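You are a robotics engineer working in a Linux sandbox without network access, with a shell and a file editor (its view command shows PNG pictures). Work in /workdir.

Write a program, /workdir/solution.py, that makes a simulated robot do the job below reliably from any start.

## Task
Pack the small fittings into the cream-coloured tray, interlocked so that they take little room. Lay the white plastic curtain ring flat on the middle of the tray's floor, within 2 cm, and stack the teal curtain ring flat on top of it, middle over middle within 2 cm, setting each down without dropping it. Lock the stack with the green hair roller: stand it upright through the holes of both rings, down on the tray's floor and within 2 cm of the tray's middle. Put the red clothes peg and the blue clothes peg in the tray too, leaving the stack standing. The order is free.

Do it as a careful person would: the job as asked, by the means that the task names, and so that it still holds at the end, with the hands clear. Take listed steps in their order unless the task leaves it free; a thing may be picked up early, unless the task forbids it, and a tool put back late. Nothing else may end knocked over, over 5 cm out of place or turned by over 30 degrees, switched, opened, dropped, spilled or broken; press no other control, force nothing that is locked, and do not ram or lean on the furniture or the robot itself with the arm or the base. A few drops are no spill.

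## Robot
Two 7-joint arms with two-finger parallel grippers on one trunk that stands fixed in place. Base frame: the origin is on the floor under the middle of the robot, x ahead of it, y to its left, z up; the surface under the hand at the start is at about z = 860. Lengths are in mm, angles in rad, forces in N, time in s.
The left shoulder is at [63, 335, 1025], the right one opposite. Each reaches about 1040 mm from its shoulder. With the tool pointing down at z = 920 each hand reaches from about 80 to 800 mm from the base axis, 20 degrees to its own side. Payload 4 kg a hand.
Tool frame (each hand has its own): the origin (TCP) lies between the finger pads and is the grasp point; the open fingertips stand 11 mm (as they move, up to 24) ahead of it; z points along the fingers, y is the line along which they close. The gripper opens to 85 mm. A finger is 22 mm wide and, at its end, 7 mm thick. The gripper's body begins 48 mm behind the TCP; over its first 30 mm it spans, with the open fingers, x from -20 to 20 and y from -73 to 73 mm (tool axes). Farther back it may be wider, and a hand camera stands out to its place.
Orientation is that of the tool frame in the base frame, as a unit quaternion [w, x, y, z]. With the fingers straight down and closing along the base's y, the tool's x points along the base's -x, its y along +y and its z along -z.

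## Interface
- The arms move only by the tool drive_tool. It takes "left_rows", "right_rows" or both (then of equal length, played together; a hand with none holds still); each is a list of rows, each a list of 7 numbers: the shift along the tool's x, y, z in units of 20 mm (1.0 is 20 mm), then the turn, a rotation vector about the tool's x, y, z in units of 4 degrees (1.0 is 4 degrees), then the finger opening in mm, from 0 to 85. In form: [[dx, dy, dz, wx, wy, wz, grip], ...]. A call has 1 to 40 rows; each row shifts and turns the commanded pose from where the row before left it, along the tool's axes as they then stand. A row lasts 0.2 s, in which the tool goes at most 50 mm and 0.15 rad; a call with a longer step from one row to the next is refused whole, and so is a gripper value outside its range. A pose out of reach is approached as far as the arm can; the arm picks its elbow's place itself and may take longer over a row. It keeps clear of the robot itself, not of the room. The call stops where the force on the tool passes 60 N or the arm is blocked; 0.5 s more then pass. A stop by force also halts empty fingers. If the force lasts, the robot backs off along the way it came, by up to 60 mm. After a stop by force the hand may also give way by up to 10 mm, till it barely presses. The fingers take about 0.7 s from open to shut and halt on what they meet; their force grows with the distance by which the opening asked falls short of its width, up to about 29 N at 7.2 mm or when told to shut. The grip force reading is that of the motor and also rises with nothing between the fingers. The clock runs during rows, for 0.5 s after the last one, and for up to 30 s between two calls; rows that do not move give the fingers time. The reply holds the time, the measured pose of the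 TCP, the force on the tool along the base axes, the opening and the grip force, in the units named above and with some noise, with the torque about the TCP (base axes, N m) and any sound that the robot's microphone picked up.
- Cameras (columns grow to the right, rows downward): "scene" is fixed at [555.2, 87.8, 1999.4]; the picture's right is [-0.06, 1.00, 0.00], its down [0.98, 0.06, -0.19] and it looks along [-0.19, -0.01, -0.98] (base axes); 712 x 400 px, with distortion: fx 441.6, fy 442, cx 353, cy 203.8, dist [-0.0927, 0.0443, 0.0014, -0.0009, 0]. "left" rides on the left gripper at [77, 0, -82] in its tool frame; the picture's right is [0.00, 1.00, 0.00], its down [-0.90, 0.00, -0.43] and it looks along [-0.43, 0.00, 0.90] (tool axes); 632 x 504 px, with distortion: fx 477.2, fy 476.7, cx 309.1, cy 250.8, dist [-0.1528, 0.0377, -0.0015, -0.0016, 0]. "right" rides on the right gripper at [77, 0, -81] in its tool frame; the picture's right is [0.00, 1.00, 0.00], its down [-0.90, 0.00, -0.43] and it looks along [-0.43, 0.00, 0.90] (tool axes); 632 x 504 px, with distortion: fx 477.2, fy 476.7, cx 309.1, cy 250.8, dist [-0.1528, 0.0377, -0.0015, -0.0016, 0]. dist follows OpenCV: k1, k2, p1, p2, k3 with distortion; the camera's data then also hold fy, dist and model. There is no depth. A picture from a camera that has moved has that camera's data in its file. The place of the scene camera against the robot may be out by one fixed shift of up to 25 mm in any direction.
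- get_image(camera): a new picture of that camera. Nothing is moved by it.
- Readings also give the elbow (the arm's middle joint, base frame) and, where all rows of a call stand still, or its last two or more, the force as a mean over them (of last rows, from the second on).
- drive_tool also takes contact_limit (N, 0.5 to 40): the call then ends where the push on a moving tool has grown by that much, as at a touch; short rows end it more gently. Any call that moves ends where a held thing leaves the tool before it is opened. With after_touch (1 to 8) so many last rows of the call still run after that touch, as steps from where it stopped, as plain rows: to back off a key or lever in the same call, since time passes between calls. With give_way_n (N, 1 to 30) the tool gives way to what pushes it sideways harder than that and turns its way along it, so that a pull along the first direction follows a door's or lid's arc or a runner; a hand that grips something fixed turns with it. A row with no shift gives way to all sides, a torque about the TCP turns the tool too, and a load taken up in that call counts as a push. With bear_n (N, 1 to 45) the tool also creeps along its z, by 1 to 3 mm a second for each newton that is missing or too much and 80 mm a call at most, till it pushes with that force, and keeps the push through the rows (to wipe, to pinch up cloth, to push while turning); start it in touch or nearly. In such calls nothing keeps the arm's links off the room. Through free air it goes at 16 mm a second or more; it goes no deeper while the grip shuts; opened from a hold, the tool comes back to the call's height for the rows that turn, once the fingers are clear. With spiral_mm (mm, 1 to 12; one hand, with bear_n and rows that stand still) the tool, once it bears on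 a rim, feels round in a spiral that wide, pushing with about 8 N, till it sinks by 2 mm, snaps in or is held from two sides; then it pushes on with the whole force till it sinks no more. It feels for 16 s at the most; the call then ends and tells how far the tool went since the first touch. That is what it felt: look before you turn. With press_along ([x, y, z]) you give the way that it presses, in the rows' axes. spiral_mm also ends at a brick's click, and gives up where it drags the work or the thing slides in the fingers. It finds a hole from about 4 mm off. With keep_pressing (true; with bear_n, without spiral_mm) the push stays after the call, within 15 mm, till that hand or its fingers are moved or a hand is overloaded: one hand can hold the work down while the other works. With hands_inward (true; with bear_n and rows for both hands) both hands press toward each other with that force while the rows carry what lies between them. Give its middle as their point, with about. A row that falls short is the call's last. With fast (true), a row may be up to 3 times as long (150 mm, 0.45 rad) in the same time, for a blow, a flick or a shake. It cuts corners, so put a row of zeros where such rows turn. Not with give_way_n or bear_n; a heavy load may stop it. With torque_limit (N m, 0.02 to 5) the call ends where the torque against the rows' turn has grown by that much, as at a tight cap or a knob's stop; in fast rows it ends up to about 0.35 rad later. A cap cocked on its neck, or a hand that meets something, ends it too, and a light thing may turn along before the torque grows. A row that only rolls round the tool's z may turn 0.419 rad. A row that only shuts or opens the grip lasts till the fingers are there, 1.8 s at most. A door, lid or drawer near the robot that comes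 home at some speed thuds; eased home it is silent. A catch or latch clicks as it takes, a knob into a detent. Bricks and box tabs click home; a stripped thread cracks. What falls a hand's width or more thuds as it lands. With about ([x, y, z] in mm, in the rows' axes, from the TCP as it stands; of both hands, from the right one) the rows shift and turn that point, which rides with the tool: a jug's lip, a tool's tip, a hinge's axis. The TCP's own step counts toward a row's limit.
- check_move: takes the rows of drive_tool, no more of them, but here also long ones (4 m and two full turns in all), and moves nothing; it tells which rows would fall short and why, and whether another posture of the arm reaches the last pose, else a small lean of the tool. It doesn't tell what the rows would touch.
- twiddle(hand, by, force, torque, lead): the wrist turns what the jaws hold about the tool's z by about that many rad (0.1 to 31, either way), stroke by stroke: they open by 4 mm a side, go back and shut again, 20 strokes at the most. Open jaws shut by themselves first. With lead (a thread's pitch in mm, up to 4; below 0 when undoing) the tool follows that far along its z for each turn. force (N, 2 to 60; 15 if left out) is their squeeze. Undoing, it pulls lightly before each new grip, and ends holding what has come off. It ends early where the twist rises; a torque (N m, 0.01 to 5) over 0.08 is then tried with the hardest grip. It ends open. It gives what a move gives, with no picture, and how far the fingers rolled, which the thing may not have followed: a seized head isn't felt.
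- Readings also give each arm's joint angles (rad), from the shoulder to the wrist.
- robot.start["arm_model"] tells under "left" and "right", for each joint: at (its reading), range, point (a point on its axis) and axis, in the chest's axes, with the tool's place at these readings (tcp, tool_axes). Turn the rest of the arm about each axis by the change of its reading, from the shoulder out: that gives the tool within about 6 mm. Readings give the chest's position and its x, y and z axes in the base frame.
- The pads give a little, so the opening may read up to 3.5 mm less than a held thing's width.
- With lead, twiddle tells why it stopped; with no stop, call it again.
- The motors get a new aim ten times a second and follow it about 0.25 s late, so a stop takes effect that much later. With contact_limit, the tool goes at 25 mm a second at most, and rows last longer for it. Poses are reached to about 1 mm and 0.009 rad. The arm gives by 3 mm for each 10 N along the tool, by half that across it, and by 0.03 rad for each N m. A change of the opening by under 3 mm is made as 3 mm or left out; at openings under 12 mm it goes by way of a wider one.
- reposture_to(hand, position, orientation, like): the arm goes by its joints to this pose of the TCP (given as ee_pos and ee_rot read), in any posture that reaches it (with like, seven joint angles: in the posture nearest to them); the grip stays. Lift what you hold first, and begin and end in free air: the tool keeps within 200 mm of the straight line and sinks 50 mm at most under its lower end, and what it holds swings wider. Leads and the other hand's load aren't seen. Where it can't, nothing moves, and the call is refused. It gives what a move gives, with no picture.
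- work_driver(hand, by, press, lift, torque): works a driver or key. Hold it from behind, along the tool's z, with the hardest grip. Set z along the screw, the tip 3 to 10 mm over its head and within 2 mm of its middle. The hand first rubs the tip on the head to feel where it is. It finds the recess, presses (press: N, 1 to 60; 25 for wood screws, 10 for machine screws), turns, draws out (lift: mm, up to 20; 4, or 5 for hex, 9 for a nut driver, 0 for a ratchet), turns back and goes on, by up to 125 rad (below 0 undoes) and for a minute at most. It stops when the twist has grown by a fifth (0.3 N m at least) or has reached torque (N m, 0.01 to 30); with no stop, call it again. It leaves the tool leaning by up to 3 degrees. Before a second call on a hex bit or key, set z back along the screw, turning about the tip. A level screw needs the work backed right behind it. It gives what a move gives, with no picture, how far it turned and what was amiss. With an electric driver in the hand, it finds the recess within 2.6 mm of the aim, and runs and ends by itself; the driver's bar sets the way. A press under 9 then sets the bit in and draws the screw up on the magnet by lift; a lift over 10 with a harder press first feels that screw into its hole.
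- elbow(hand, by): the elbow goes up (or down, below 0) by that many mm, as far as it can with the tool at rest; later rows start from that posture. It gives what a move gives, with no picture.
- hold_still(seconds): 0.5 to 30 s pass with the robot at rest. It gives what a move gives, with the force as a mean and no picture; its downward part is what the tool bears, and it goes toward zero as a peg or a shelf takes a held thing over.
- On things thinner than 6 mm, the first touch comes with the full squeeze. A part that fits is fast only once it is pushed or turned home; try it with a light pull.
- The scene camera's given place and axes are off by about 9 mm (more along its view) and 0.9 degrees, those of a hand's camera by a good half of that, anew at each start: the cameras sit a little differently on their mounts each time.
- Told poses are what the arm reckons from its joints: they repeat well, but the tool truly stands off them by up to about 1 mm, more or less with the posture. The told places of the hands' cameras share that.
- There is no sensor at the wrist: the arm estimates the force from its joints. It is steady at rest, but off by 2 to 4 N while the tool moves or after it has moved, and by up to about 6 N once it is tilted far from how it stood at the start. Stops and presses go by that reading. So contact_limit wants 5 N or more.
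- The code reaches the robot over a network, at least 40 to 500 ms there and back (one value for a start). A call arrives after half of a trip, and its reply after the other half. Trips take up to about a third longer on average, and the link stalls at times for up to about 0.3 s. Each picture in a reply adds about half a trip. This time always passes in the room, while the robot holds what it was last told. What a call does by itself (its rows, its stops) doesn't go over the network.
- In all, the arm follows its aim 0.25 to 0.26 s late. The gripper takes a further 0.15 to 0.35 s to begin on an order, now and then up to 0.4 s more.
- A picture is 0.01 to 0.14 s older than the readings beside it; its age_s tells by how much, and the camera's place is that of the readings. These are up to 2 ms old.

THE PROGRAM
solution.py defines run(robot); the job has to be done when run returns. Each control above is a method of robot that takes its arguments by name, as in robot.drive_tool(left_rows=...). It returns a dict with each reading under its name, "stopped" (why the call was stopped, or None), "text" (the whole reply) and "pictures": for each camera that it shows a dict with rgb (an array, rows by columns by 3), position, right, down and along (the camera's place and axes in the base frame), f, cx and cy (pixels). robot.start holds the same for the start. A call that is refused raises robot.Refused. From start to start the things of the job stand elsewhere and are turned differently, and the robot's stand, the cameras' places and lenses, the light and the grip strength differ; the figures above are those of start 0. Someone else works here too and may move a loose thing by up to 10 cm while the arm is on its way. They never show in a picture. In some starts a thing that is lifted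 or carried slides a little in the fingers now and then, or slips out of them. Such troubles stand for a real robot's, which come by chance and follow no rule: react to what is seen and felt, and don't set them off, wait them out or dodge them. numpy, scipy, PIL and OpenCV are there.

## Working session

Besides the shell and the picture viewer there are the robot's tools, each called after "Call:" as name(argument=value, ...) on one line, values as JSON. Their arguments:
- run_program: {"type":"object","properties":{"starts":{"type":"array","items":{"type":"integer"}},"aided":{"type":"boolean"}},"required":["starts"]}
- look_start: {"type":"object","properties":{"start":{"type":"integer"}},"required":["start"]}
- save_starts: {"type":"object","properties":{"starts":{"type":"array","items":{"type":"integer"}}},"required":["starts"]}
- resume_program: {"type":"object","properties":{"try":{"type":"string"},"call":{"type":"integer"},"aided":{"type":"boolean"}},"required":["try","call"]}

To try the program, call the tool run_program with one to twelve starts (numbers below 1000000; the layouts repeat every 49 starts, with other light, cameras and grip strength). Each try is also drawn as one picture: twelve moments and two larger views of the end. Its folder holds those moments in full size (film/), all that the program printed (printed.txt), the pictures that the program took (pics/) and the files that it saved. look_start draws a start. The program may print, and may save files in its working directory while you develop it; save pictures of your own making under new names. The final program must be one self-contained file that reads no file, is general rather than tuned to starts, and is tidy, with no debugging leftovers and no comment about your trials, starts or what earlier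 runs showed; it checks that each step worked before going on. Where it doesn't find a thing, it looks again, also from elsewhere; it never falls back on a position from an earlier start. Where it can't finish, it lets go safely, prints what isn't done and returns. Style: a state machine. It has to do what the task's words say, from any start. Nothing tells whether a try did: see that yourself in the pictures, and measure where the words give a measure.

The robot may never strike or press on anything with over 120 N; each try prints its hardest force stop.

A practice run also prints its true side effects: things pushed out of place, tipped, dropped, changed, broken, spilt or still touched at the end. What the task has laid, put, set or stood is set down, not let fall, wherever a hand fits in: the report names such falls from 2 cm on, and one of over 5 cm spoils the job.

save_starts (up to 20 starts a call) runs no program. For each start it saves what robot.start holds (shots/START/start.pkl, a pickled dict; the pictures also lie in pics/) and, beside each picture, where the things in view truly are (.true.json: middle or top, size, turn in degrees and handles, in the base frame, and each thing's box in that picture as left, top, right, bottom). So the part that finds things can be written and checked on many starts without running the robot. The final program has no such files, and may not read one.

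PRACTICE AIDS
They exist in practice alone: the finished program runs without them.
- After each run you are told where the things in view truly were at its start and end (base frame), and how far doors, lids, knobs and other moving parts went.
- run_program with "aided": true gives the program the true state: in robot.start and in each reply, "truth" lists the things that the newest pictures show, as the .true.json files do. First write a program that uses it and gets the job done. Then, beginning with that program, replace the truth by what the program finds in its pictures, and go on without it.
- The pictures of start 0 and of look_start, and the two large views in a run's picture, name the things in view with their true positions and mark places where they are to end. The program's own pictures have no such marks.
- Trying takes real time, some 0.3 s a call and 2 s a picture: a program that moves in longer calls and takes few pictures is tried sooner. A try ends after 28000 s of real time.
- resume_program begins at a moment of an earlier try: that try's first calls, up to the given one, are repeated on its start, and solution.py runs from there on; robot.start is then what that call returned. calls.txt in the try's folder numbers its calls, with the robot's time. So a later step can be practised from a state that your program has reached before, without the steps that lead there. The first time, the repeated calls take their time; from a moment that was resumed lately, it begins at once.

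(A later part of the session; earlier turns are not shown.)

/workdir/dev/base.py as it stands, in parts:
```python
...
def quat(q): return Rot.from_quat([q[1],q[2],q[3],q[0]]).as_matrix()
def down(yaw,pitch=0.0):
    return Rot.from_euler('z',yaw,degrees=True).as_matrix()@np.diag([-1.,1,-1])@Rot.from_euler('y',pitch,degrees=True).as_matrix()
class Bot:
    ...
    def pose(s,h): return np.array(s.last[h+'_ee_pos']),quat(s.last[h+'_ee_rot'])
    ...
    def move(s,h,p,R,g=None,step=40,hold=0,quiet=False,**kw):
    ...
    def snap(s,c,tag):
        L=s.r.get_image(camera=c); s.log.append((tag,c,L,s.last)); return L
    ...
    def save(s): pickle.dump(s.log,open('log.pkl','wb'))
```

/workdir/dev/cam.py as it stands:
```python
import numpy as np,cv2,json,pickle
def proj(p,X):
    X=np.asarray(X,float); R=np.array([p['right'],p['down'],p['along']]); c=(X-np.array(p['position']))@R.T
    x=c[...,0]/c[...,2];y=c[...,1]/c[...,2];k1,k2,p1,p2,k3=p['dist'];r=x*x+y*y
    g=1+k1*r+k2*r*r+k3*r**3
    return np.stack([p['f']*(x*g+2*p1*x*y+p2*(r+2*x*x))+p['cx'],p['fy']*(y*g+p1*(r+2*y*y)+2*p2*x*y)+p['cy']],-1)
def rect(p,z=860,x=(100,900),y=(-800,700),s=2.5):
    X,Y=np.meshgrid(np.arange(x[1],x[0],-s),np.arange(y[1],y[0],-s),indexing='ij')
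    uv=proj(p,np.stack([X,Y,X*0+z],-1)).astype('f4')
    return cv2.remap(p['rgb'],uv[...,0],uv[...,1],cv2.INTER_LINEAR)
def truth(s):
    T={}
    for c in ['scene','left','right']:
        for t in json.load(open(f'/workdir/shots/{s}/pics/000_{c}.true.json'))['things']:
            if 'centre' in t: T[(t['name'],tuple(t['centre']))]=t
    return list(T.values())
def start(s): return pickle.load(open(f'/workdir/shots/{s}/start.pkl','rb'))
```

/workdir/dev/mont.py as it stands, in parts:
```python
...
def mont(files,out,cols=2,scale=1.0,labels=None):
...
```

View /workdir/view/a.png

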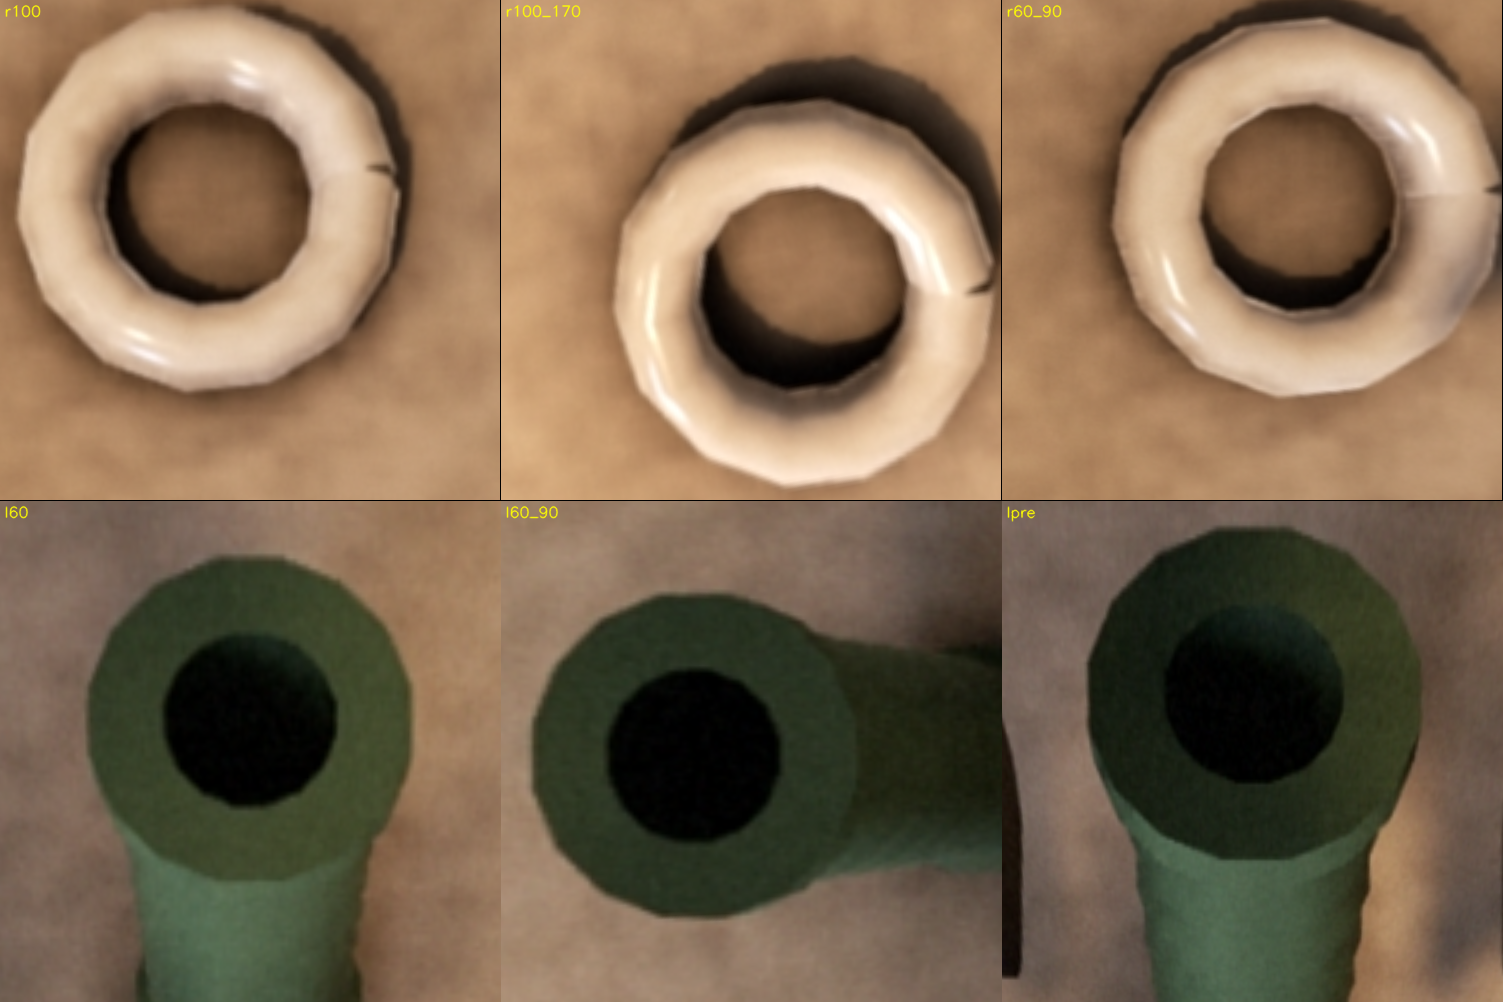

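```bash
cd /workdir; cat dev/base.py > solution.py; cat >> solution.py <<'E'
def run(robot):
    b=Bot(robot)
    print(robot.check_move(left_rows=[[-30,0,0,0,0,0,85]]))
    b.move('right',[400,-130,1000],down(-90),22,quiet=True)
    b.move('left',[400,170,1120],down(90),quiet=True)
    b.move('left',[400,170,1120],down(180),quiet=True)
    b.move('left',[400,170,1120],down(270),quiet=True)
    b.move('left',[400,60,1060],down(270,-35),quiet=False)
    b.move('right',[400,-160,1000],down(-180),22,quiet=True);b.snap('left','side22')
    b.move('right',[400,-160,1000],down(-180),58,hold=3,quiet=True);b.snap('left','side58')
    b.move('right',[400,-190,1000],down(-90),22,hold=3,quiet=True);b.snap('left','front22')
    b.move('left',[400,200,1120],down(270),quiet=True)
    b.move('left',[400,200,1000],down(180),quiet=True)
    p=np.array([420,100,960.]);R=down(120)
    b.move('left',p,R,quiet=True)
    for k in range(3):
        for j in range(4):
            q=b.pose('left')[0]; b.move('left',b.cmd['left'][0]+p-q,R,quiet=True); print(k,j,(b.pose('left')[0]-p).round(1))
        for j in range(3):
            p=p-[0,0,2]; b.move('left',b.cmd['left'][0]-[0,0,2],R,step=1,quiet=True); print('  down',(b.pose('left')[0]-p).round(1))
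        p=p+[(0.7,0,6),(-0.4,0.6,6),(0,0,0)][k]
    b.move('left',[400,300,1100],down(120),quiet=True)
    c=np.array([437.,-194,866]); u=np.array([np.cos(np.radians(-71)),np.sin(np.radians(-71)),0])
    for d in (10,0,-4):
        b.move('right',c+u*d+[0,0,100],down(-71),28,quiet=True)
        b.move('right',c+u*d+[0,0,21],down(-71),quiet=True); b.snap('right','pegpre')
        b.move('right',c+u*d+[0,0,21],down(-71),0,hold=2)
        b.move('right',c+u*d+[0,0,60],down(-71),0)
        L=b.snap('right','peg'); print([t for t in L['truth'] if 'peg' in t['name'] and t['centre'][1]>-300])
        b.move('right',c+u*d+[0,0,19],down(-71),0,step=3,contact_limit=5)
        b.move('right',b.cmd['right'][0],down(-71),20,hold=2)
    b.move('right',c+[0,0,200],down(-90),0,quiet=True)
    b.move('right',[400,-420,1100],down(-90),0,quiet=True); b.snap('right','wall')
    b.move('right',[400,-420,960],down(-90,-30),0,quiet=True)
    b.move('right',[400,-560,960],down(-90,-30),0)
    b.move('right',[400,-680,960],down(-90,-30),0,step=3.1,contact_limit=6); b.snap('right','wall2')
    b.move('right',[400,-500,1000],down(-90,-30),0)
    b.save()
E
python3 -c "
import sys; sys.path.insert(0,'dev')
from base import *
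print(down(-90,-30).round(2), down(270,-35).round(2))"
```

```text
[[-0.    1.    0.  ]
 [ 0.87  0.   -0.5 ]
 [-0.5   0.   -0.87]] [[ 0.    1.   -0.  ]
 [ 0.82 -0.   -0.57]
 [-0.57  0.   -0.82]]
```

Call:
run_program(starts=[0], aided=true)

```text
start 0: the program ran to its end; ended at 100 s after 69 calls; force stops 0; side effects: none; picture: runs/006_start0/film.png
truly, at the start (base frame, mm): curtain ring middle [527.0, -152.0, 866.0], turned -85.0 degrees; sorting tray top [400.0, 17.0, 864.0], turned 80.0 degrees; curtain ring middle [593.0, 364.0, 866.0], turned 170.0 degrees; hair roller middle [485.0, 563.0, 891.0], turned -11.0 degrees; clothes peg middle [500.0, -426.0, 866.0], turned -50.0 degrees; sorting tray middle [400.0, 17.0, 882.0], turned 80.0 degrees; clothes peg middle [433.0, -196.0, 866.0], turned -64.0 degrees; peg jaw middle [441.0, -194.0, 866.0], turned to -0.0 degrees (shut 0.0, open 18.0); bath sponge middle [630.0, -250.0, 876.0]; peg jaw middle [507.0, -422.0, 866.0], turned to -0.0 degrees (shut 0.0, open 18.0); wax tin middle [670.0, 250.0, 895.0], turned -90.0 degrees
truly, at the end (base frame, mm): curtain ring middle [527.0, -152.0, 866.0], turned -85.0 degrees; sorting tray top [400.0, 17.0, 864.0], turned 80.0 degrees; curtain ring middle [593.0, 364.0, 866.0], turned 170.0 degrees; hair roller middle [485.0, 563.0, 891.0], turned -11.0 degrees; clothes peg middle [500.0, -426.0, 866.0], turned -50.0 degrees; sorting tray middle [400.0, 17.0, 882.0], turned 80.0 degrees; clothes peg middle [432.0, -195.0, 866.0], turned -70.0 degrees; peg jaw middle [507.0, -422.0, 866.0], turned to -0.0 degrees (shut 0.0, open 18.0); glass cloth middle [702.0, -482.0, 863.0], its own corners [[584.0, -376.0, 863.0], [594.0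, -593.0, 863.0], [813.0, -584.0, 863.0], [804.0, -367.0, 863.0]], 100% lying open; peg jaw middle [441.0, -194.0, 866.0], turned to -0.0 degrees (shut 0.0, open 18.0); nail polish bottle middle [660.0, 350.0, 896.0], turned -70.0 degrees; wax tin middle [670.0, 250.0, 895.0], turned -90.0 degrees; teal gel nail stand middle [630.0, 450.0, 873.0], turned -90.0 degrees; bath sponge middle [630.0, -250.0, 876.0]; rechargeable battery middle [680.0, 130.0, 885.0], turned -90.0 degrees; nail polish bottle middle [720.0, 370.0, 896.0], turned -90.0 degrees
truly, parts that move: peg jaw turns from 0 (shut) to 18 (open) degrees: -0 at the start, -0 to 4.9 on the way, 4.9 at the end; peg jaw turns from 0 (shut) to 18 (open) degrees: -0 at the start, -0 to -0 on the way, -0 at the end; peg jaw turns from 0 (shut) to 18 (open) degrees: -0 at the start, -0 to 4.9 on the way, 4.9 at the end; peg jaw turns from 0 (shut) to 18 (open) degrees: -0 at the start, -0 to -0 on the way, -0 at the end; peg jaw turns from 0 (shut) to 18 (open) degrees: 0.1 at the start, 0.1 to 0.1 on the way, 0.1 at the end; peg jaw turns from 0 (shut) to 18 (open) degrees: -0 at the start, -0 to -0 on the way, -0 at the end; peg jaw turns from 0 (shut) to 18 (open) degrees: 4.9 at the start, 4.9 to 4.9 on the way, 4.9 at the end; peg jaw turns from 0 (shut) to 18 (open) degrees: -0 at the start, -0 to -0 on the way, -0 at the end
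: [900.0, 912.0]}, {'name': 'peg jaw', 'centre': [442.0, -195.0, 906.0], 'handles': [[434.0, -163.0, 906.0]], 'moves': 'turns', 'axis': [0.0, 0.0, 1.0], 'pivot': [438.0, -194.0, 906.0], 'now': -0.0, 'shut_open': [0.0, 18.0]}]
r t 62.2 aim [ 440.3 -203.5  885. ] err [-0.2  0.8  1.3] [ 0.    0.   -0.04] F [-0.7, -1.4, 3.4] w 12.8 28.9 
r t 63.9 aim [ 440.3 -203.5  885. ] err [-0.1  0.6 -0.1] [ 0.    0.   -0.04] F [0.6, -1.3, 0.0] w 20.4 0.1 
r t 68.1 aim [ 437. -194.  887.] err [-0.4  0.1 -0.2] [ 0.    0.   -0.04] F [0.1, -0.6, 0.0] w 14.0 29.1 
r t 69.2 aim [ 437. -194.  926.] err [-0.2  0.4  0.5] [ 0.    0.   -0.04] F [0.0, -1.9, -1.1] w 14.0 28.9 
[{'name': 'clothes peg', 'centre': [433.0, -195.0, 906.0], 'size': [72.0, 8.0, 12.0], 'yaw': -69.0, 'tilt': 0, 'foot_top_z': [900.0, 912.0]}, {'name': 'peg jaw', 'centre': [442.0, -194.0, 906.0], 'handles': [[434.0, -163.0, 905.0]], 'moves': 'turns', 'axis': [0.01, 0.0, 1.0], 'pivot': [437.0, -194.0, 906.0], 'now': -0.0, 'shut_open': [0.0, 18.0]}]
r t 73.1 aim [ 437. -194.  885.] err [-0.1  0.6  1.8] [-0.09  0.07 -0.04] F [1.2, -2.3, 0.0] w 14.0 29.1 stopped in row 14 (right hand): the force on the tool change
r t 74.7 aim [ 436.9 -193.4  886.8] err [0. 0. 0.] [-0.09  0.07 -0.04] F [1.3, -2.3, -0.1] w 19.6 0.1 
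r t 79.3 aim [ 435.7 -190.2  887. ] err [-0.3 -0.1 -0.2] [-0.09  0.07 -0.13] F [-0.6, -0.5, -0.2] w 13.2 29.0 
r t 80.2 aim [ 435.7 -190.2  926. ] err [ 0.2 -0.6  0.2] [-0.09  0.07 -0.13] F [1.2, -1.0, -1.1] w 13.2 29.3 
[{'name': 'clothes peg', 'centre': [433.0, -195.0, 906.0], 'size': [72.0, 8.0, 12.0], 'yaw': -73.0, 'tilt': 0, 'foot_top_z': [900.0, 912.0]}, {'name': 'peg jaw', 'centre': [441.0, -195.0, 906.0], 'handles': [[433.0, -163.0, 906.0]], 'moves': 'turns', 'axis': [0.0, 0.0, 1.0], 'pivot': [437.0, -194.0, 906.0], 'now': 4.9, 'shut_open': [0.0, 18.0]}]
r t 84.1 aim [ 435.7 -190.2  885. ] err [-0.2  0.1  2. ] [ 0.07  0.09 -0.13] F [0.3, -1.8, 0.3] w 13.2 28.4 stopped in row 14 (right hand): the force on the tool change
r t 85.7 aim [ 435.5 -190.1  887. ] err [-0.1  0.   0. ] [ 0.07  0.09 -0.13] F [0.3, -1.9, 0.1] w 19.6 0.1 
r t 92.7 aim [ 400. -560.  960.] err [-0.1 -0.7  0.4] [ 0.16  0.   -0.  ] F [0.0, -2.0, 1.2] w 0.0 23.7 
r t 98.3 aim [ 400. -680.  960.] err [ 0.1 51.6  0.8] [ 0.16  0.   -0.  ] F [-0.1, -0.6, 1.5] w 0.0 23.4 stopped in row 25 (right hand): the force on the tool change
r t 100.0 aim [ 400. -500. 1000.] err [-0.1 -0.8  0. ] [ 0.08 -0.08  0.02] F [-1.0, -4.0, 2.1] w 0.0 23.3
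```

```bash
cd /workdir; head -26 runs/006_start0/printed.txt | cut -c1-420; python3 - <<'E'
import sys,pickle; sys.path.insert(0,'dev')
from cam import *; from mont import mont
from base import quat
L=pickle.load(open('runs/006_start0/log.pkl','rb'))
ims=[];lab=[]
for tag,c,r,last in L:
    p=r['pictures'][c]
    if tag in('side22','side58','front22'):
        P=np.array(last['right_ee_pos']);R=quat(last['right_ee_rot'])
        a,z=np.meshgrid(np.arange(-125,125,0.5),np.arange(-210,40,0.5))
        ax=R[:,1] if tag!='front22' else R[:,0]
        if tag=='front22': ax=R[:,1]
        uv=proj(p,P+a[...,None]*np.array([1,0,0])+z[...,None]*R[:,2]).astype('f4')
        im=cv2.remap(p['rgb'],uv[...,0],uv[...,1],cv2.INTER_LINEAR)[...,::-1]
        im=(255*(im/255.)**0.6).astype('u1').copy()
        for k in range(10,500,40): cv2.line(im,(k,0),(k,500),(0,200,0),1)
        for k in range(20,500,40): cv2.line(im,(0,k),(500,k),(0,200,0),1)
        ims.append(im);lab.append(tag)
    elif tag in('wall','peg'): ims.append(cv2.resize(p['rgb'][...,::-1],(500,400)));lab.append(tag)
mont(ims[:4]+ims[-2:],'view/a.png',3,1,lab[:4]+lab[-2:])
E
```

```text
{'stopped': None, 'text': 'left hand would fall short: row 1 (row 1: joint 6 at its end (1 is at the shoulder); short by 371.0 mm and 0.0 rad; no clear posture reaches the last pose from here)', 'left hand would fall short': 'row 1 (row 1: joint 6 at its end (1 is at the shoulder); short by 371.0 mm and 0.0 rad; no clear posture reaches the last pose from here)', 'truth': [{'name': 'curtain ring', 'centre': [527.0, -
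l t 14.8 aim [ 400.   60. 1060.] err [-0.2  0.6 -0.1] [ 0.36 -0.03  0.18] F [-0.4, -0.6, -0.2] w 85.2 0.0 
0 0 [-0.5  0.1  0.8]
0 1 [ 0.4  0.3 -0.1]
0 2 [-0.3  0.2 -0.2]
0 3 [ 0.5 -0.5  0. ]
  down [ 0.3 -0.3 -0.1]
  down [ 0.5 -0.6 -0.6]
  down [ 0.4 -0.7 -0.3]
1 0 [-0.3  0.7 -0.3]
1 1 [-0.4 -0.8  0.2]
1 2 [0.8 0.6 0.4]
1 3 [-0.3  0.7 -0.5]
  down [-0.1 -0.1 -0.4]
  down [ 0.2 -0.4 -0.7]
  down [ 0.1 -0.3 -0.6]
2 0 [-1.   0.3 -0.2]
2 1 [0.6 0.4 0.9]
2 2 [ 0.4 -0.8 -0.6]
2 3 [-0.5  0.4 -0.4]
  down [-0.4  0.1  0.3]
  down [-0.2 -0.1  0. ]
  down [-0.2 -0.2  0. ]
r t 57.8 aim [ 440.3 -203.5  887. ] err [-0.3  0.3 -0.4] [ 0.    0.   -0.04] F [0.6, -1.4, 0.1] w 12.8 29.0 
r t 58.6 aim [ 440.3 -203.5  926. ] err [0.  0.4 0.2] [ 0.    0.   -0.04] F [0.1, -0.6, 0.6] w 12.8 29.2 
[{'name': 'clothes peg', 'centre': [433.0, -196.0, 906.0], 'size': [72.0, 8.0, 12.0], 'yaw': -69.0, 'tilt': 0, 'foot_top_z': [900.0, 912.0]}, {'name': 'peg jaw', 'centre': [442.0, -195.0, 906.0], 'handles': [[434.0, -163.0, 906.0]], 'moves': 'turns', 'axis': [0.0, 0.0, 1.0], 'pivot': [438.0, -194.0, 906.0], 'now': -0.0, 'shut_open': [0.0, 18.0]}]
```

View /workdir/view/a.png

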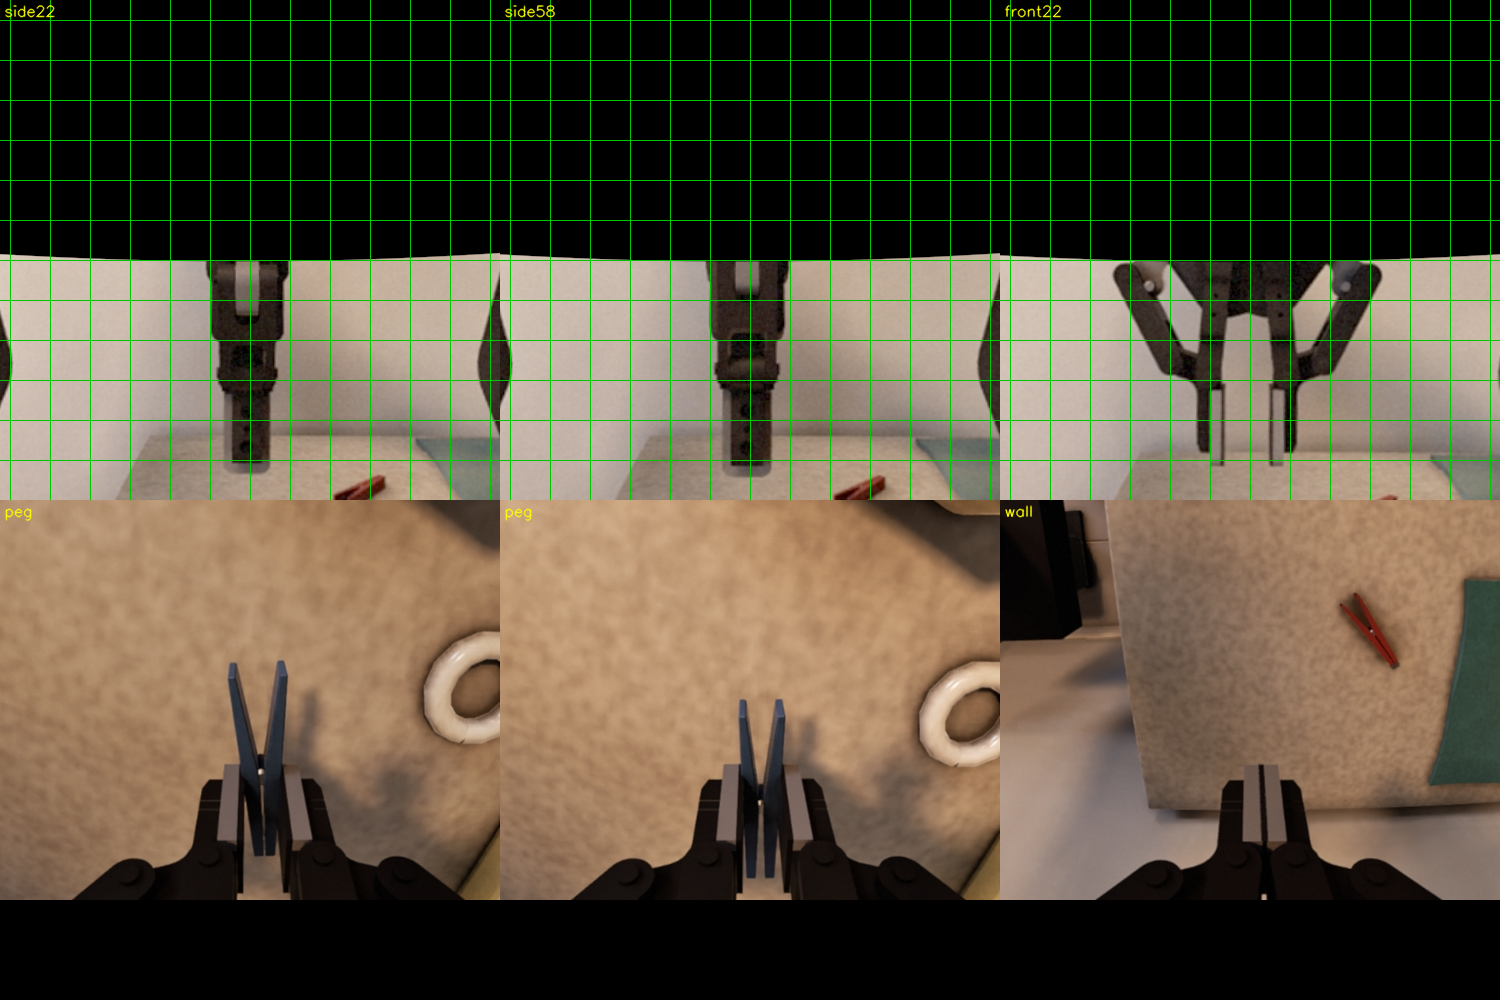

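```bash
cd /workdir
cat dev/base.py > solution.py; cat >> solution.py <<'E'
def run(robot):
    b=Bot(robot)
    R=down(120)
    def err(p): return (b.pose('left')[0]-p).round(1)
    def rel(d,**k): b.move('left',b.cmd['left'][0]+d,R,quiet=True,**k)
    b.move('left',[400,170,1050],R,25,quiet=True)
    p=np.array([420,100,960.])
    b.move('left',p,R,quiet=True); print('arrive',err(p))
    for j in range(3): rel(np.zeros(3)); print('zero',err(p))
    for j in range(3): b.last=robot.hold_still(seconds=1); print('hold',err(p))
    for ax in (0,1):
        for sg in (1,-1):
            o=[]
            for j in range(6):
                rel(np.eye(3)[ax]*0.2*sg); o.append(((b.cmd['left'][0]-p).round(1).tolist(),err(p).tolist()))
            print(o)
    for k in range(5):
        p=p+[(5,0,3),(-4,6,-3),(0,-3,5),(-8,-2,0),(3,3,-6)][k]
        b.move('left',p,R,quiet=True); o=[err(p).tolist()]
        for j in range(5): rel((p-b.pose('left')[0])*0.45); o.append(err(p).tolist())
        print('gain',o)
    for st in (0.5,1,2):
        o=[]
        for j in range(5):
            p=p-[0,0,2]; rel(np.array([0,0,-2.]),step=st); o.append((b.pose('left')[0]-b.cmd['left'][0]).round(1).tolist())
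        print('down',st,o)
E
```

```text
(no output)
```

Call:
run_program(starts=[0])

```text
start 0: the program ran to its end; ended at 75 s after 77 calls; force stops 0; side effects: none; picture: runs/007_start0/film.png
truly, at the start (base frame, mm): curtain ring middle [527.0, -152.0, 866.0], turned -85.0 degrees; sorting tray top [400.0, 17.0, 864.0], turned 80.0 degrees; curtain ring middle [593.0, 364.0, 866.0], turned 170.0 degrees; hair roller middle [485.0, 563.0, 891.0], turned -11.0 degrees; clothes peg middle [500.0, -426.0, 866.0], turned -50.0 degrees; sorting tray middle [400.0, 17.0, 882.0], turned 80.0 degrees; clothes peg middle [433.0, -196.0, 866.0], turned -64.0 degrees; peg jaw middle [441.0, -194.0, 866.0], turned to -0.0 degrees (shut 0.0, open 18.0); bath sponge middle [630.0, -250.0, 876.0]; peg jaw middle [507.0, -422.0, 866.0], turned to -0.0 degrees (shut 0.0, open 18.0); wax tin middle [670.0, 250.0, 895.0], turned -90.0 degrees
truly, at the end (base frame, mm): curtain ring middle [527.0, -152.0, 866.0], turned -85.0 degrees; sorting tray top [400.0, 17.0, 864.0], turned 80.0 degrees; curtain ring middle [593.0, 364.0, 866.0], turned 170.0 degrees; hair roller middle [485.0, 563.0, 891.0], turned -11.0 degrees; clothes peg middle [500.0, -426.0, 866.0], turned -50.0 degrees; sorting tray middle [400.0, 17.0, 882.0], turned 80.0 degrees; clothes peg middle [433.0, -196.0, 866.0], turned -64.0 degrees; rechargeable battery middle [680.0, 130.0, 885.0], turned -90.0 degrees; rechargeable battery middle [680.0, 66.0, 885.0], turned -90.0 degrees; rechargeable battery middle [700.0, 98.0, 885.0], turned -90.0 degrees; rechargeable battery middle [700.0, 162.0, 885.0], turned -90.0 degrees; wax tin middle [670.0, 250.0, 895.0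], turned -90.0 degrees; peg jaw middle [441.0, -194.0, 866.0], turned to -0.0 degrees (shut 0.0, open 18.0); nail polish bottle middle [660.0, 350.0, 896.0], turned -70.0 degrees; wax warmer dial middle [773.0, 240.0, 903.0], turned to 0.0 degrees (shut 0.0, open 240.0); nail polish bottle middle [720.0, 370.0, 896.0], turned -90.0 degrees
truly, parts that move: peg jaw turns from 0 (shut) to 18 (open) degrees: -0 at the start, -0 to -0 on the way, -0 at the end; peg jaw turns from 0 (shut) to 18 (open) degrees: -0 at the start, -0 to -0 on the way, -0 at the end; peg jaw turns from 0 (shut) to 18 (open) degrees: -0 at the start, -0 to -0 on the way, -0 at the end; wax warmer dial turns from 0 (shut) to 240 (open) degrees: 0 at the start, 0 to 0 on the way, 0 at the end
arrive [-0.3 -0.3  0. ]
zero [-0.5  0.4  0.5]
zero [-0.5  0.3  0.5]
zero [-0.5  0.3  0.5]
hold [-0.5  0.4  0.5]
hold [-0.5  0.3  0.5]
hold [-0.5  0.4  0.5]
[([0.2, 0.0, 0.0], [-0.5, 0.3, 0.5]), ([0.4, 0.0, 0.0], [0.9, 0.4, 0.4]), ([0.6, 0.0, 0.0], [0.9, 0.3, 0.4]), ([0.8, 0.0, 0.0], [0.9, 0.3, 0.4]), ([1.0, 0.0, 0.0], [0.9, 0.3, 0.4]), ([1.2, 0.0, 0.0], [0.9, 0.3, 0.4])]
[([1.0, 0.0, 0.0], [0.9, 0.3, 0.4]), ([0.8, 0.0, 0.0], [0.9, 0.3, 0.4]), ([0.6, 0.0, 0.0], [0.9, 0.3, 0.4]), ([0.4, 0.0, 0.0], [0.9, 0.3, 0.4]), ([0.2, 0.0, 0.0], [0.9, 0.3, 0.4]), ([0.0, 0.0, 0.0], [-0.4, 0.2, 0.4])]
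[([0.0, 0.2, 0.0], [-0.3, 0.3, 0.4]), ([0.0, 0.4, 0.0], [-0.3, 0.3, 0.4]), ([0.0, 0.6, 0.0], [-0.3, 0.3, 0.4]), ([0.0, 0.8, 0.0], [-0.2, 1.2, 0.4]), ([0.0, 1.0, 0.0], [-0.3, 1.1, 0.5]), ([0.0, 1.2, 0.0], [-0.3, 1.1, 0.4])]
[([0.0, 1.0, 0.0], [-0.3, 1.1, 0.4]), ([0.0, 0.8, 0.0], [-0.3, 1.1, 0.4]), ([0.0, 0.6, 0.0], [-0.3, 1.2, 0.4]), ([0.0, 0.4, 0.0], [-0.3, 1.1, 0.4]), ([0.0, 0.2, 0.0], [-0.3, 0.2, 0.4]), ([0.0, 0.0, 0.0], [-0.3, 0.4, 0.3])]
gain [[-0.6, 0.6, -0.5], [0.2, 0.7, 0.6], [0.2, -0.5, 0.5], [0.4, -0.5, -0.6], [0.4, -0.5, -0.5], [-0.8, 0.7, 0.7]]
gain [[-0.2, 0.3, -0.2], [-0.3, 0.2, -0.1], [-0.3, 0.2, -0.1], [-0.3, 0.2, -0.1], [-0.3, 0.2, -0.1], [0.3, 0.2, -0.1]]
gain [[-0.1, 0.0, 0.5], [-0.1, 0.0, 0.1], [-0.1, 0.0, 0.2], [-0.1, 0.0, 0.2], [-0.1, 0.0, 0.2], [-0.1, 0.1, -0.8]]
gain [[-0.5, 0.3, -0.1], [-0.3, 0.5, -0.2], [-0.3, 0.5, -0.3], [-0.1, -0.6, -0.2], [-0.1, -0.5, -0.3], [0.8, 0.7, 0.9]]
gain [[0.3, 0.3, -0.6], [0.1, 0.1, -0.1], [0.1, 0.1, -0.2], [0.1, 0.0, -0.2], [-0.7, 0.1, 0.1], [-0.6, 0.2, 0.0]]
down 0.5 [[-0.2, 0.6, 0.1], [-0.3, 0.3, 0.1], [-0.5, 0.5, 0.1], [-0.1, 0.5, 0.2], [-0.3, 0.4, 0.2]]
down 1 [[-0.3, 0.4, -0.2], [-0.1, 0.3, -0.4], [-0.2, 0.3, -0.2], [0.1, 0.3, -0.5], [0.4, -0.0, -0.5]]
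down 2 [[0.3, 0.1, -0.4], [0.3, 0.1, 0.3], [0.2, -0.0, -0.2], [0.3, 0.2, -0.4], [0.2, -0.1, -0.6]]
```

```bash
cd /workdir
mkdir -p src; cat > src/10_head.py <<'E'
"""Pack two curtain rings, a hair roller and two clothes pegs into a tray.

The pegs go to the two ends of the tray first, then the rings are stacked in its
middle and the roller is stood through them.  Everything is found with the hand
cameras.  Lengths are in mm and angles in degrees, in the robot's base frame.
"""
from dataclasses import dataclass, replace
from enum import Enum, auto
from itertools import combinations, product

import cv2
import numpy as np
from scipy import ndimage
from scipy.optimize import least_squares, minimize
from scipy.spatial.transform import Rotation

TABLE = 860.0
UP = np.array([0.0, 0.0, 1.0])


class Trouble(Exception):
    """A step did not work out; the state machine looks again and starts it anew."""


def heading(angle):
    """Level unit vector(s) at this angle from the base's x."""
    angle = np.radians(angle)
    return np.stack([np.cos(angle), np.sin(angle), np.zeros_like(angle)], axis=-1)


def bearing(vector):
    return float(np.degrees(np.arctan2(vector[1], vector[0])))


def wrap(angle, period=360.0):
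    return (angle + period / 2) % period - period / 2


def gap(a, b):
    """Level distance between two points."""
    return float(np.hypot(a[0] - b[0], a[1] - b[1]))


def at_height(point, z):
    return np.array([point[0], point[1], z], float)


def unit(vectors):
    return vectors / np.linalg.norm(vectors, axis=-1, keepdims=True)


def turn(yaw, pitch=0.0, roll=0.0):
    return Rotation.from_euler("ZYX", [yaw, pitch, roll], degrees=True).as_matrix()
E
cat > src/20_arm.py <<'E'


# ---------------------------------------------------------------- moving the arms

TOOL_DOWN = np.diag([-1.0, 1.0, -1.0])
UPPER_ARM, FOREARM, WRIST_TO_TCP = 421.0, 314.0, 310.0
TWIST_MARGIN = 25.0
TOUCH = 6.0


@dataclass(frozen=True)
class Pose:
    """A tool pose: at zero angles it points down with its camera looking along x."""
    at: np.ndarray
    yaw: float
    pitch: float = 0.0
    roll: float = 0.0

    @property
    def axes(self):
        return turn(self.yaw, self.pitch, self.roll) @ TOOL_DOWN

    @staticmethod
    def of(at, axes):
        angles = Rotation.from_matrix(axes @ TOOL_DOWN).as_euler("ZYX", degrees=True)
        return Pose(np.array(at, float), *map(float, angles))

    def shifted(self, by):
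        return replace(self, at=self.at + by)

    def raised_to(self, z):
        return replace(self, at=at_height(self.at, z))


def tip_lead(opening):
    """How far the fingertips, which swing on a linkage, stand ahead of the TCP."""
    link = 57.15
    return 24.3 - link + np.sqrt(link ** 2 - (opening / 2 - 5.1) ** 2)


class Arm:
    """One arm with its gripper; keeps track of the pose that it was last told."""

    def __init__(self, robot, side):
        self.robot, self.side = robot, side
        self.reading = robot.start
        model = robot.start["arm_model"][side]
        self.shoulder = np.add(robot.start["chest position"], model["point"][1])
        self.twist_sign = -np.sign(np.dot(model["axis"][6], model["tool_axes"][2]))
        self.aim = self.pose
        self.grip = 85.0

    @property
    def pose(self):
        w, x, y, z = self.reading[self.side + "_ee_rot"]
        return Pose.of(self.reading[self.side + "_ee_pos"], Rotation.from_quat([x, y, z, w]).as_matrix())

    @property
    def width(self):
        return self.reading[self.side + "_width"]

    def twist(self, pose):
        """The hand's yaw against the arm's direction; the last joint ends at 0 and 360."""
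        return (pose.yaw - bearing(pose.at - self.shoulder)) % 360

    def reaches(self, pose):
        """Whether the arm takes this pose elbow up, with its joints off their ends."""
        x, _, z = pose.axes.T
        line = pose.at - WRIST_TO_TCP * z - self.shoulder
        length = np.linalg.norm(line)
        if not 290 < length < UPPER_ARM + FOREARM - 15:
            return False
        along = (UPPER_ARM ** 2 - FOREARM ** 2 + length ** 2) / (2 * length)
        across = unit(np.cross(np.cross(line, UP), line))
        forearm = unit(line * (1 - along / length) - across * np.sqrt(UPPER_ARM ** 2 - along ** 2))
        end_stop = unit(z * (forearm @ z) - forearm)
        return (0.3 < np.arccos(forearm @ z) < 1.95
                and x @ end_stop < np.cos(np.radians(TWIST_MARGIN))
                and TWIST_MARGIN <= self.twist(pose) <= 360 - TWIST_MARGIN)

    def path(self, start, goal, step, twist=None):
        """Poses along a straight line, turning the way that the last joint allows."""
        first = self.twist(start) if twist is None else twist
        last = self.twist(goal)
        if abs(wrap(goal.yaw - start.yaw)) < 1 and gap(start.at, goal.at) < 1:
            last = first + wrap(last - first)
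        swing = wrap(bearing(goal.at - self.shoulder) - bearing(start.at - self.shoulder))
        angle = np.linalg.norm([abs(last - first + swing) + abs(swing) / 2,
                                goal.pitch - start.pitch, goal.roll - start.roll])
        count = int(max(1, np.ceil(np.linalg.norm(goal.at - start.at) / step), np.ceil(angle / 7.5)))
        poses = []
        for s in np.arange(1, count + 1) / count:
            at = start.at + s * (goal.at - start.at)
            poses.append(Pose(at, bearing(at - self.shoulder) + first + s * (last - first),
                              start.pitch + s * (goal.pitch - start.pitch),
                              start.roll + s * (goal.roll - start.roll)))
        return poses

    def go(self, *goals, step=40.0, grip=None, touch=None):
        """Move through the goals.  With touch (N), return whether a touch ended the move."""
        if grip is not None:
            self.grip = float(grip)
        joint = 180 + self.twist_sign * np.degrees(self.reading[self.side + "_joint angles"][6])
        poses = self.path(self.aim, goals[0], step, joint + wrap(self.twist(self.aim) - joint))
        for start, goal in zip(goals, goals[1:]):
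            poses += self.path(start, goal, step)
        for first in range(0, len(poses), 40):
            if self.follow(poses[first:first + 40], touch):
                return True
        return False

    def follow(self, poses, touch):
        start, rows = self.aim, []
        for before, after in zip([start] + poses, poses):
            shift = before.axes.T @ (after.at - before.at) / 20
            spin = Rotation.from_matrix(before.axes.T @ after.axes).as_rotvec(degrees=True) / 4
            rows.append([*shift.tolist(), *spin.tolist(), self.grip])
        self.drive(rows, **({"contact_limit": touch} if touch else {}))
        here, goal, stopped = self.pose, poses[-1], self.reading["stopped"]
        if stopped and touch and "as much as was asked" in stopped:
            line = unit(goal.at - start.at)
            self.aim = replace(goal, at=start.at + line * ((here.at - start.at) @ line))
            return True
        slant = Rotation.from_matrix(here.axes @ goal.axes.T).as_rotvec(degrees=True)
        if stopped or np.linalg.norm(here.at - goal.at) > 5 or np.linalg.norm(slant) > 3:
            self.aim = here
            raise Trouble(stopped or f"the {self.side} arm fell short of its aim")
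        # Over long moves the readings correct what drift there is in the told pose.
        trust = 0.3 if np.linalg.norm(goal.at - start.at) > 25 and not touch else 0.0
        self.aim = Pose.of(goal.at + trust * (here.at - goal.at),
                           Rotation.from_rotvec(trust * slant, degrees=True).as_matrix() @ goal.axes)
        return False

    def drive(self, rows, **options):
        try:
            self.reading = self.robot.drive_tool(**{self.side + "_rows": rows}, **options)
        except self.robot.Refused as refusal:
            raise Trouble(f"a move was refused: {refusal}") from refusal

    def set_grip(self, opening):
        self.grip = float(opening)
        self.drive([[0.0] * 6 + [self.grip]] * 2)
        return self.width
E
cat > dev/rec.py <<'E'


import pickle as _pickle
_run = run
class _Recorder:
    def __init__(self, robot):
        self._r = robot; self.start = robot.start; self.Refused = robot.Refused; self.log = []
    def __getattr__(self, name):
        def call(**kw):
            reply = getattr(self._r, name)(**kw)
            slim = {k: v for k, v in reply.items() if k not in ("pictures", "text")}
            if name != "get_image": slim.pop("truth", None); slim["tail"] = reply["text"][-260:]
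            slim["pictures"] = {c: {k: (v if k != "rgb" else cv2.imencode(".png", v)[1]) for k, v in p.items()} for c, p in reply.get("pictures", {}).items()}
            self.log.append((name, kw, slim, globals().get("TAG")))
            return reply
        return call
def run(robot):
    rec = _Recorder(robot)
    try: _run(rec)
    finally:
        start = {k: v for k, v in robot.start.items() if k != "pictures"}
        _pickle.dump((start, rec.log), open("log.pkl", "wb"))
E
cat > dev/collect.py <<'E'


def run(robot):
    global TAG
    arms = {s: Arm(robot, s) for s in ("left", "right")}
    sign = {"left": 1, "right": -1}
    truth = {}
    def snap(a, tag):
        global TAG
        TAG = tag
        for t in robot.get_image(camera=a.side)["truth"]:
            if "centre" in t and t["name"] in ("curtain ring", "hair roller", "clothes peg", "sorting tray"):
                truth[(t["name"], tuple(t["centre"]))] = t
        print(tag, a.side, a.pose.at, round(a.pose.yaw), a.reading[a.side + "_elbow"], a.reading[a.side + "_joint angles"])
    def park(a):
        a.go(Pose(np.array([300., 400 * sign[a.side], 1140]), 90 * sign[a.side]))
    for a in arms.values():
        at = np.array([340., 330 * sign[a.side], 1140])
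        a.go(Pose(at, 45 * (1 if a.twist_sign * a.reading[a.side + "_joint angles"][6] < 0 else -1)), grip=14)
        park(a)
    for a in arms.values():
        s = sign[a.side]
        for x, y, yaw in ((400, 380, 90), (480, 300, 180), (430, 120, 90), (480, 230, 15)):
            a.go(Pose(np.array([x, y * s, 1140.]), yaw * s)); snap(a, "survey")
        park(a)
    for (name, c), t in list(truth.items()):
        c = np.array(c)
        a = arms["left" if c[1] > -70 else "right"]; s = sign[a.side]
        b = bearing(c - a.shoulder)
        for tw, back in product((45, 90), (40, 80, 120)):
            yaw = b + s * tw
            p = Pose(at_height(c, 1125) - back * heading(yaw), yaw)
            if a.reaches(p) and p.at[1] > -450: break
        else:
            p = Pose(at_height(np.array([min(c[0], 520), max(c[1], -430)]), 1125), yaw)
        try:
            for d in (np.zeros(3), 40 * heading(yaw + 90 * -s), -40 * heading(yaw)):
                a.go(p.shifted(d)); snap(a, ("look", name, tuple(c)))
            if name == "sorting tray" or c[1] < -500 or c[0] > 640: park(a); continue
            top = c[2] + (31 if name == "hair roller" else 6)
            q = Pose(at_height(c, 975), yaw)
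            a.go(q); snap(a, ("near", name, tuple(c)))
            a.go(Pose(at_height(c, max(top + 40, 960)), b + s * 100), grip=60); snap(a, ("close", name, tuple(c)))
            a.go(a.aim.raised_to(1000), p, grip=14)
        except Trouble as e: print("trouble", e)
        park(a)
E
cat src/10_head.py src/20_arm.py dev/collect.py dev/rec.py > solution.py; python3 -c "import solution"
```

```text
(no output)
```

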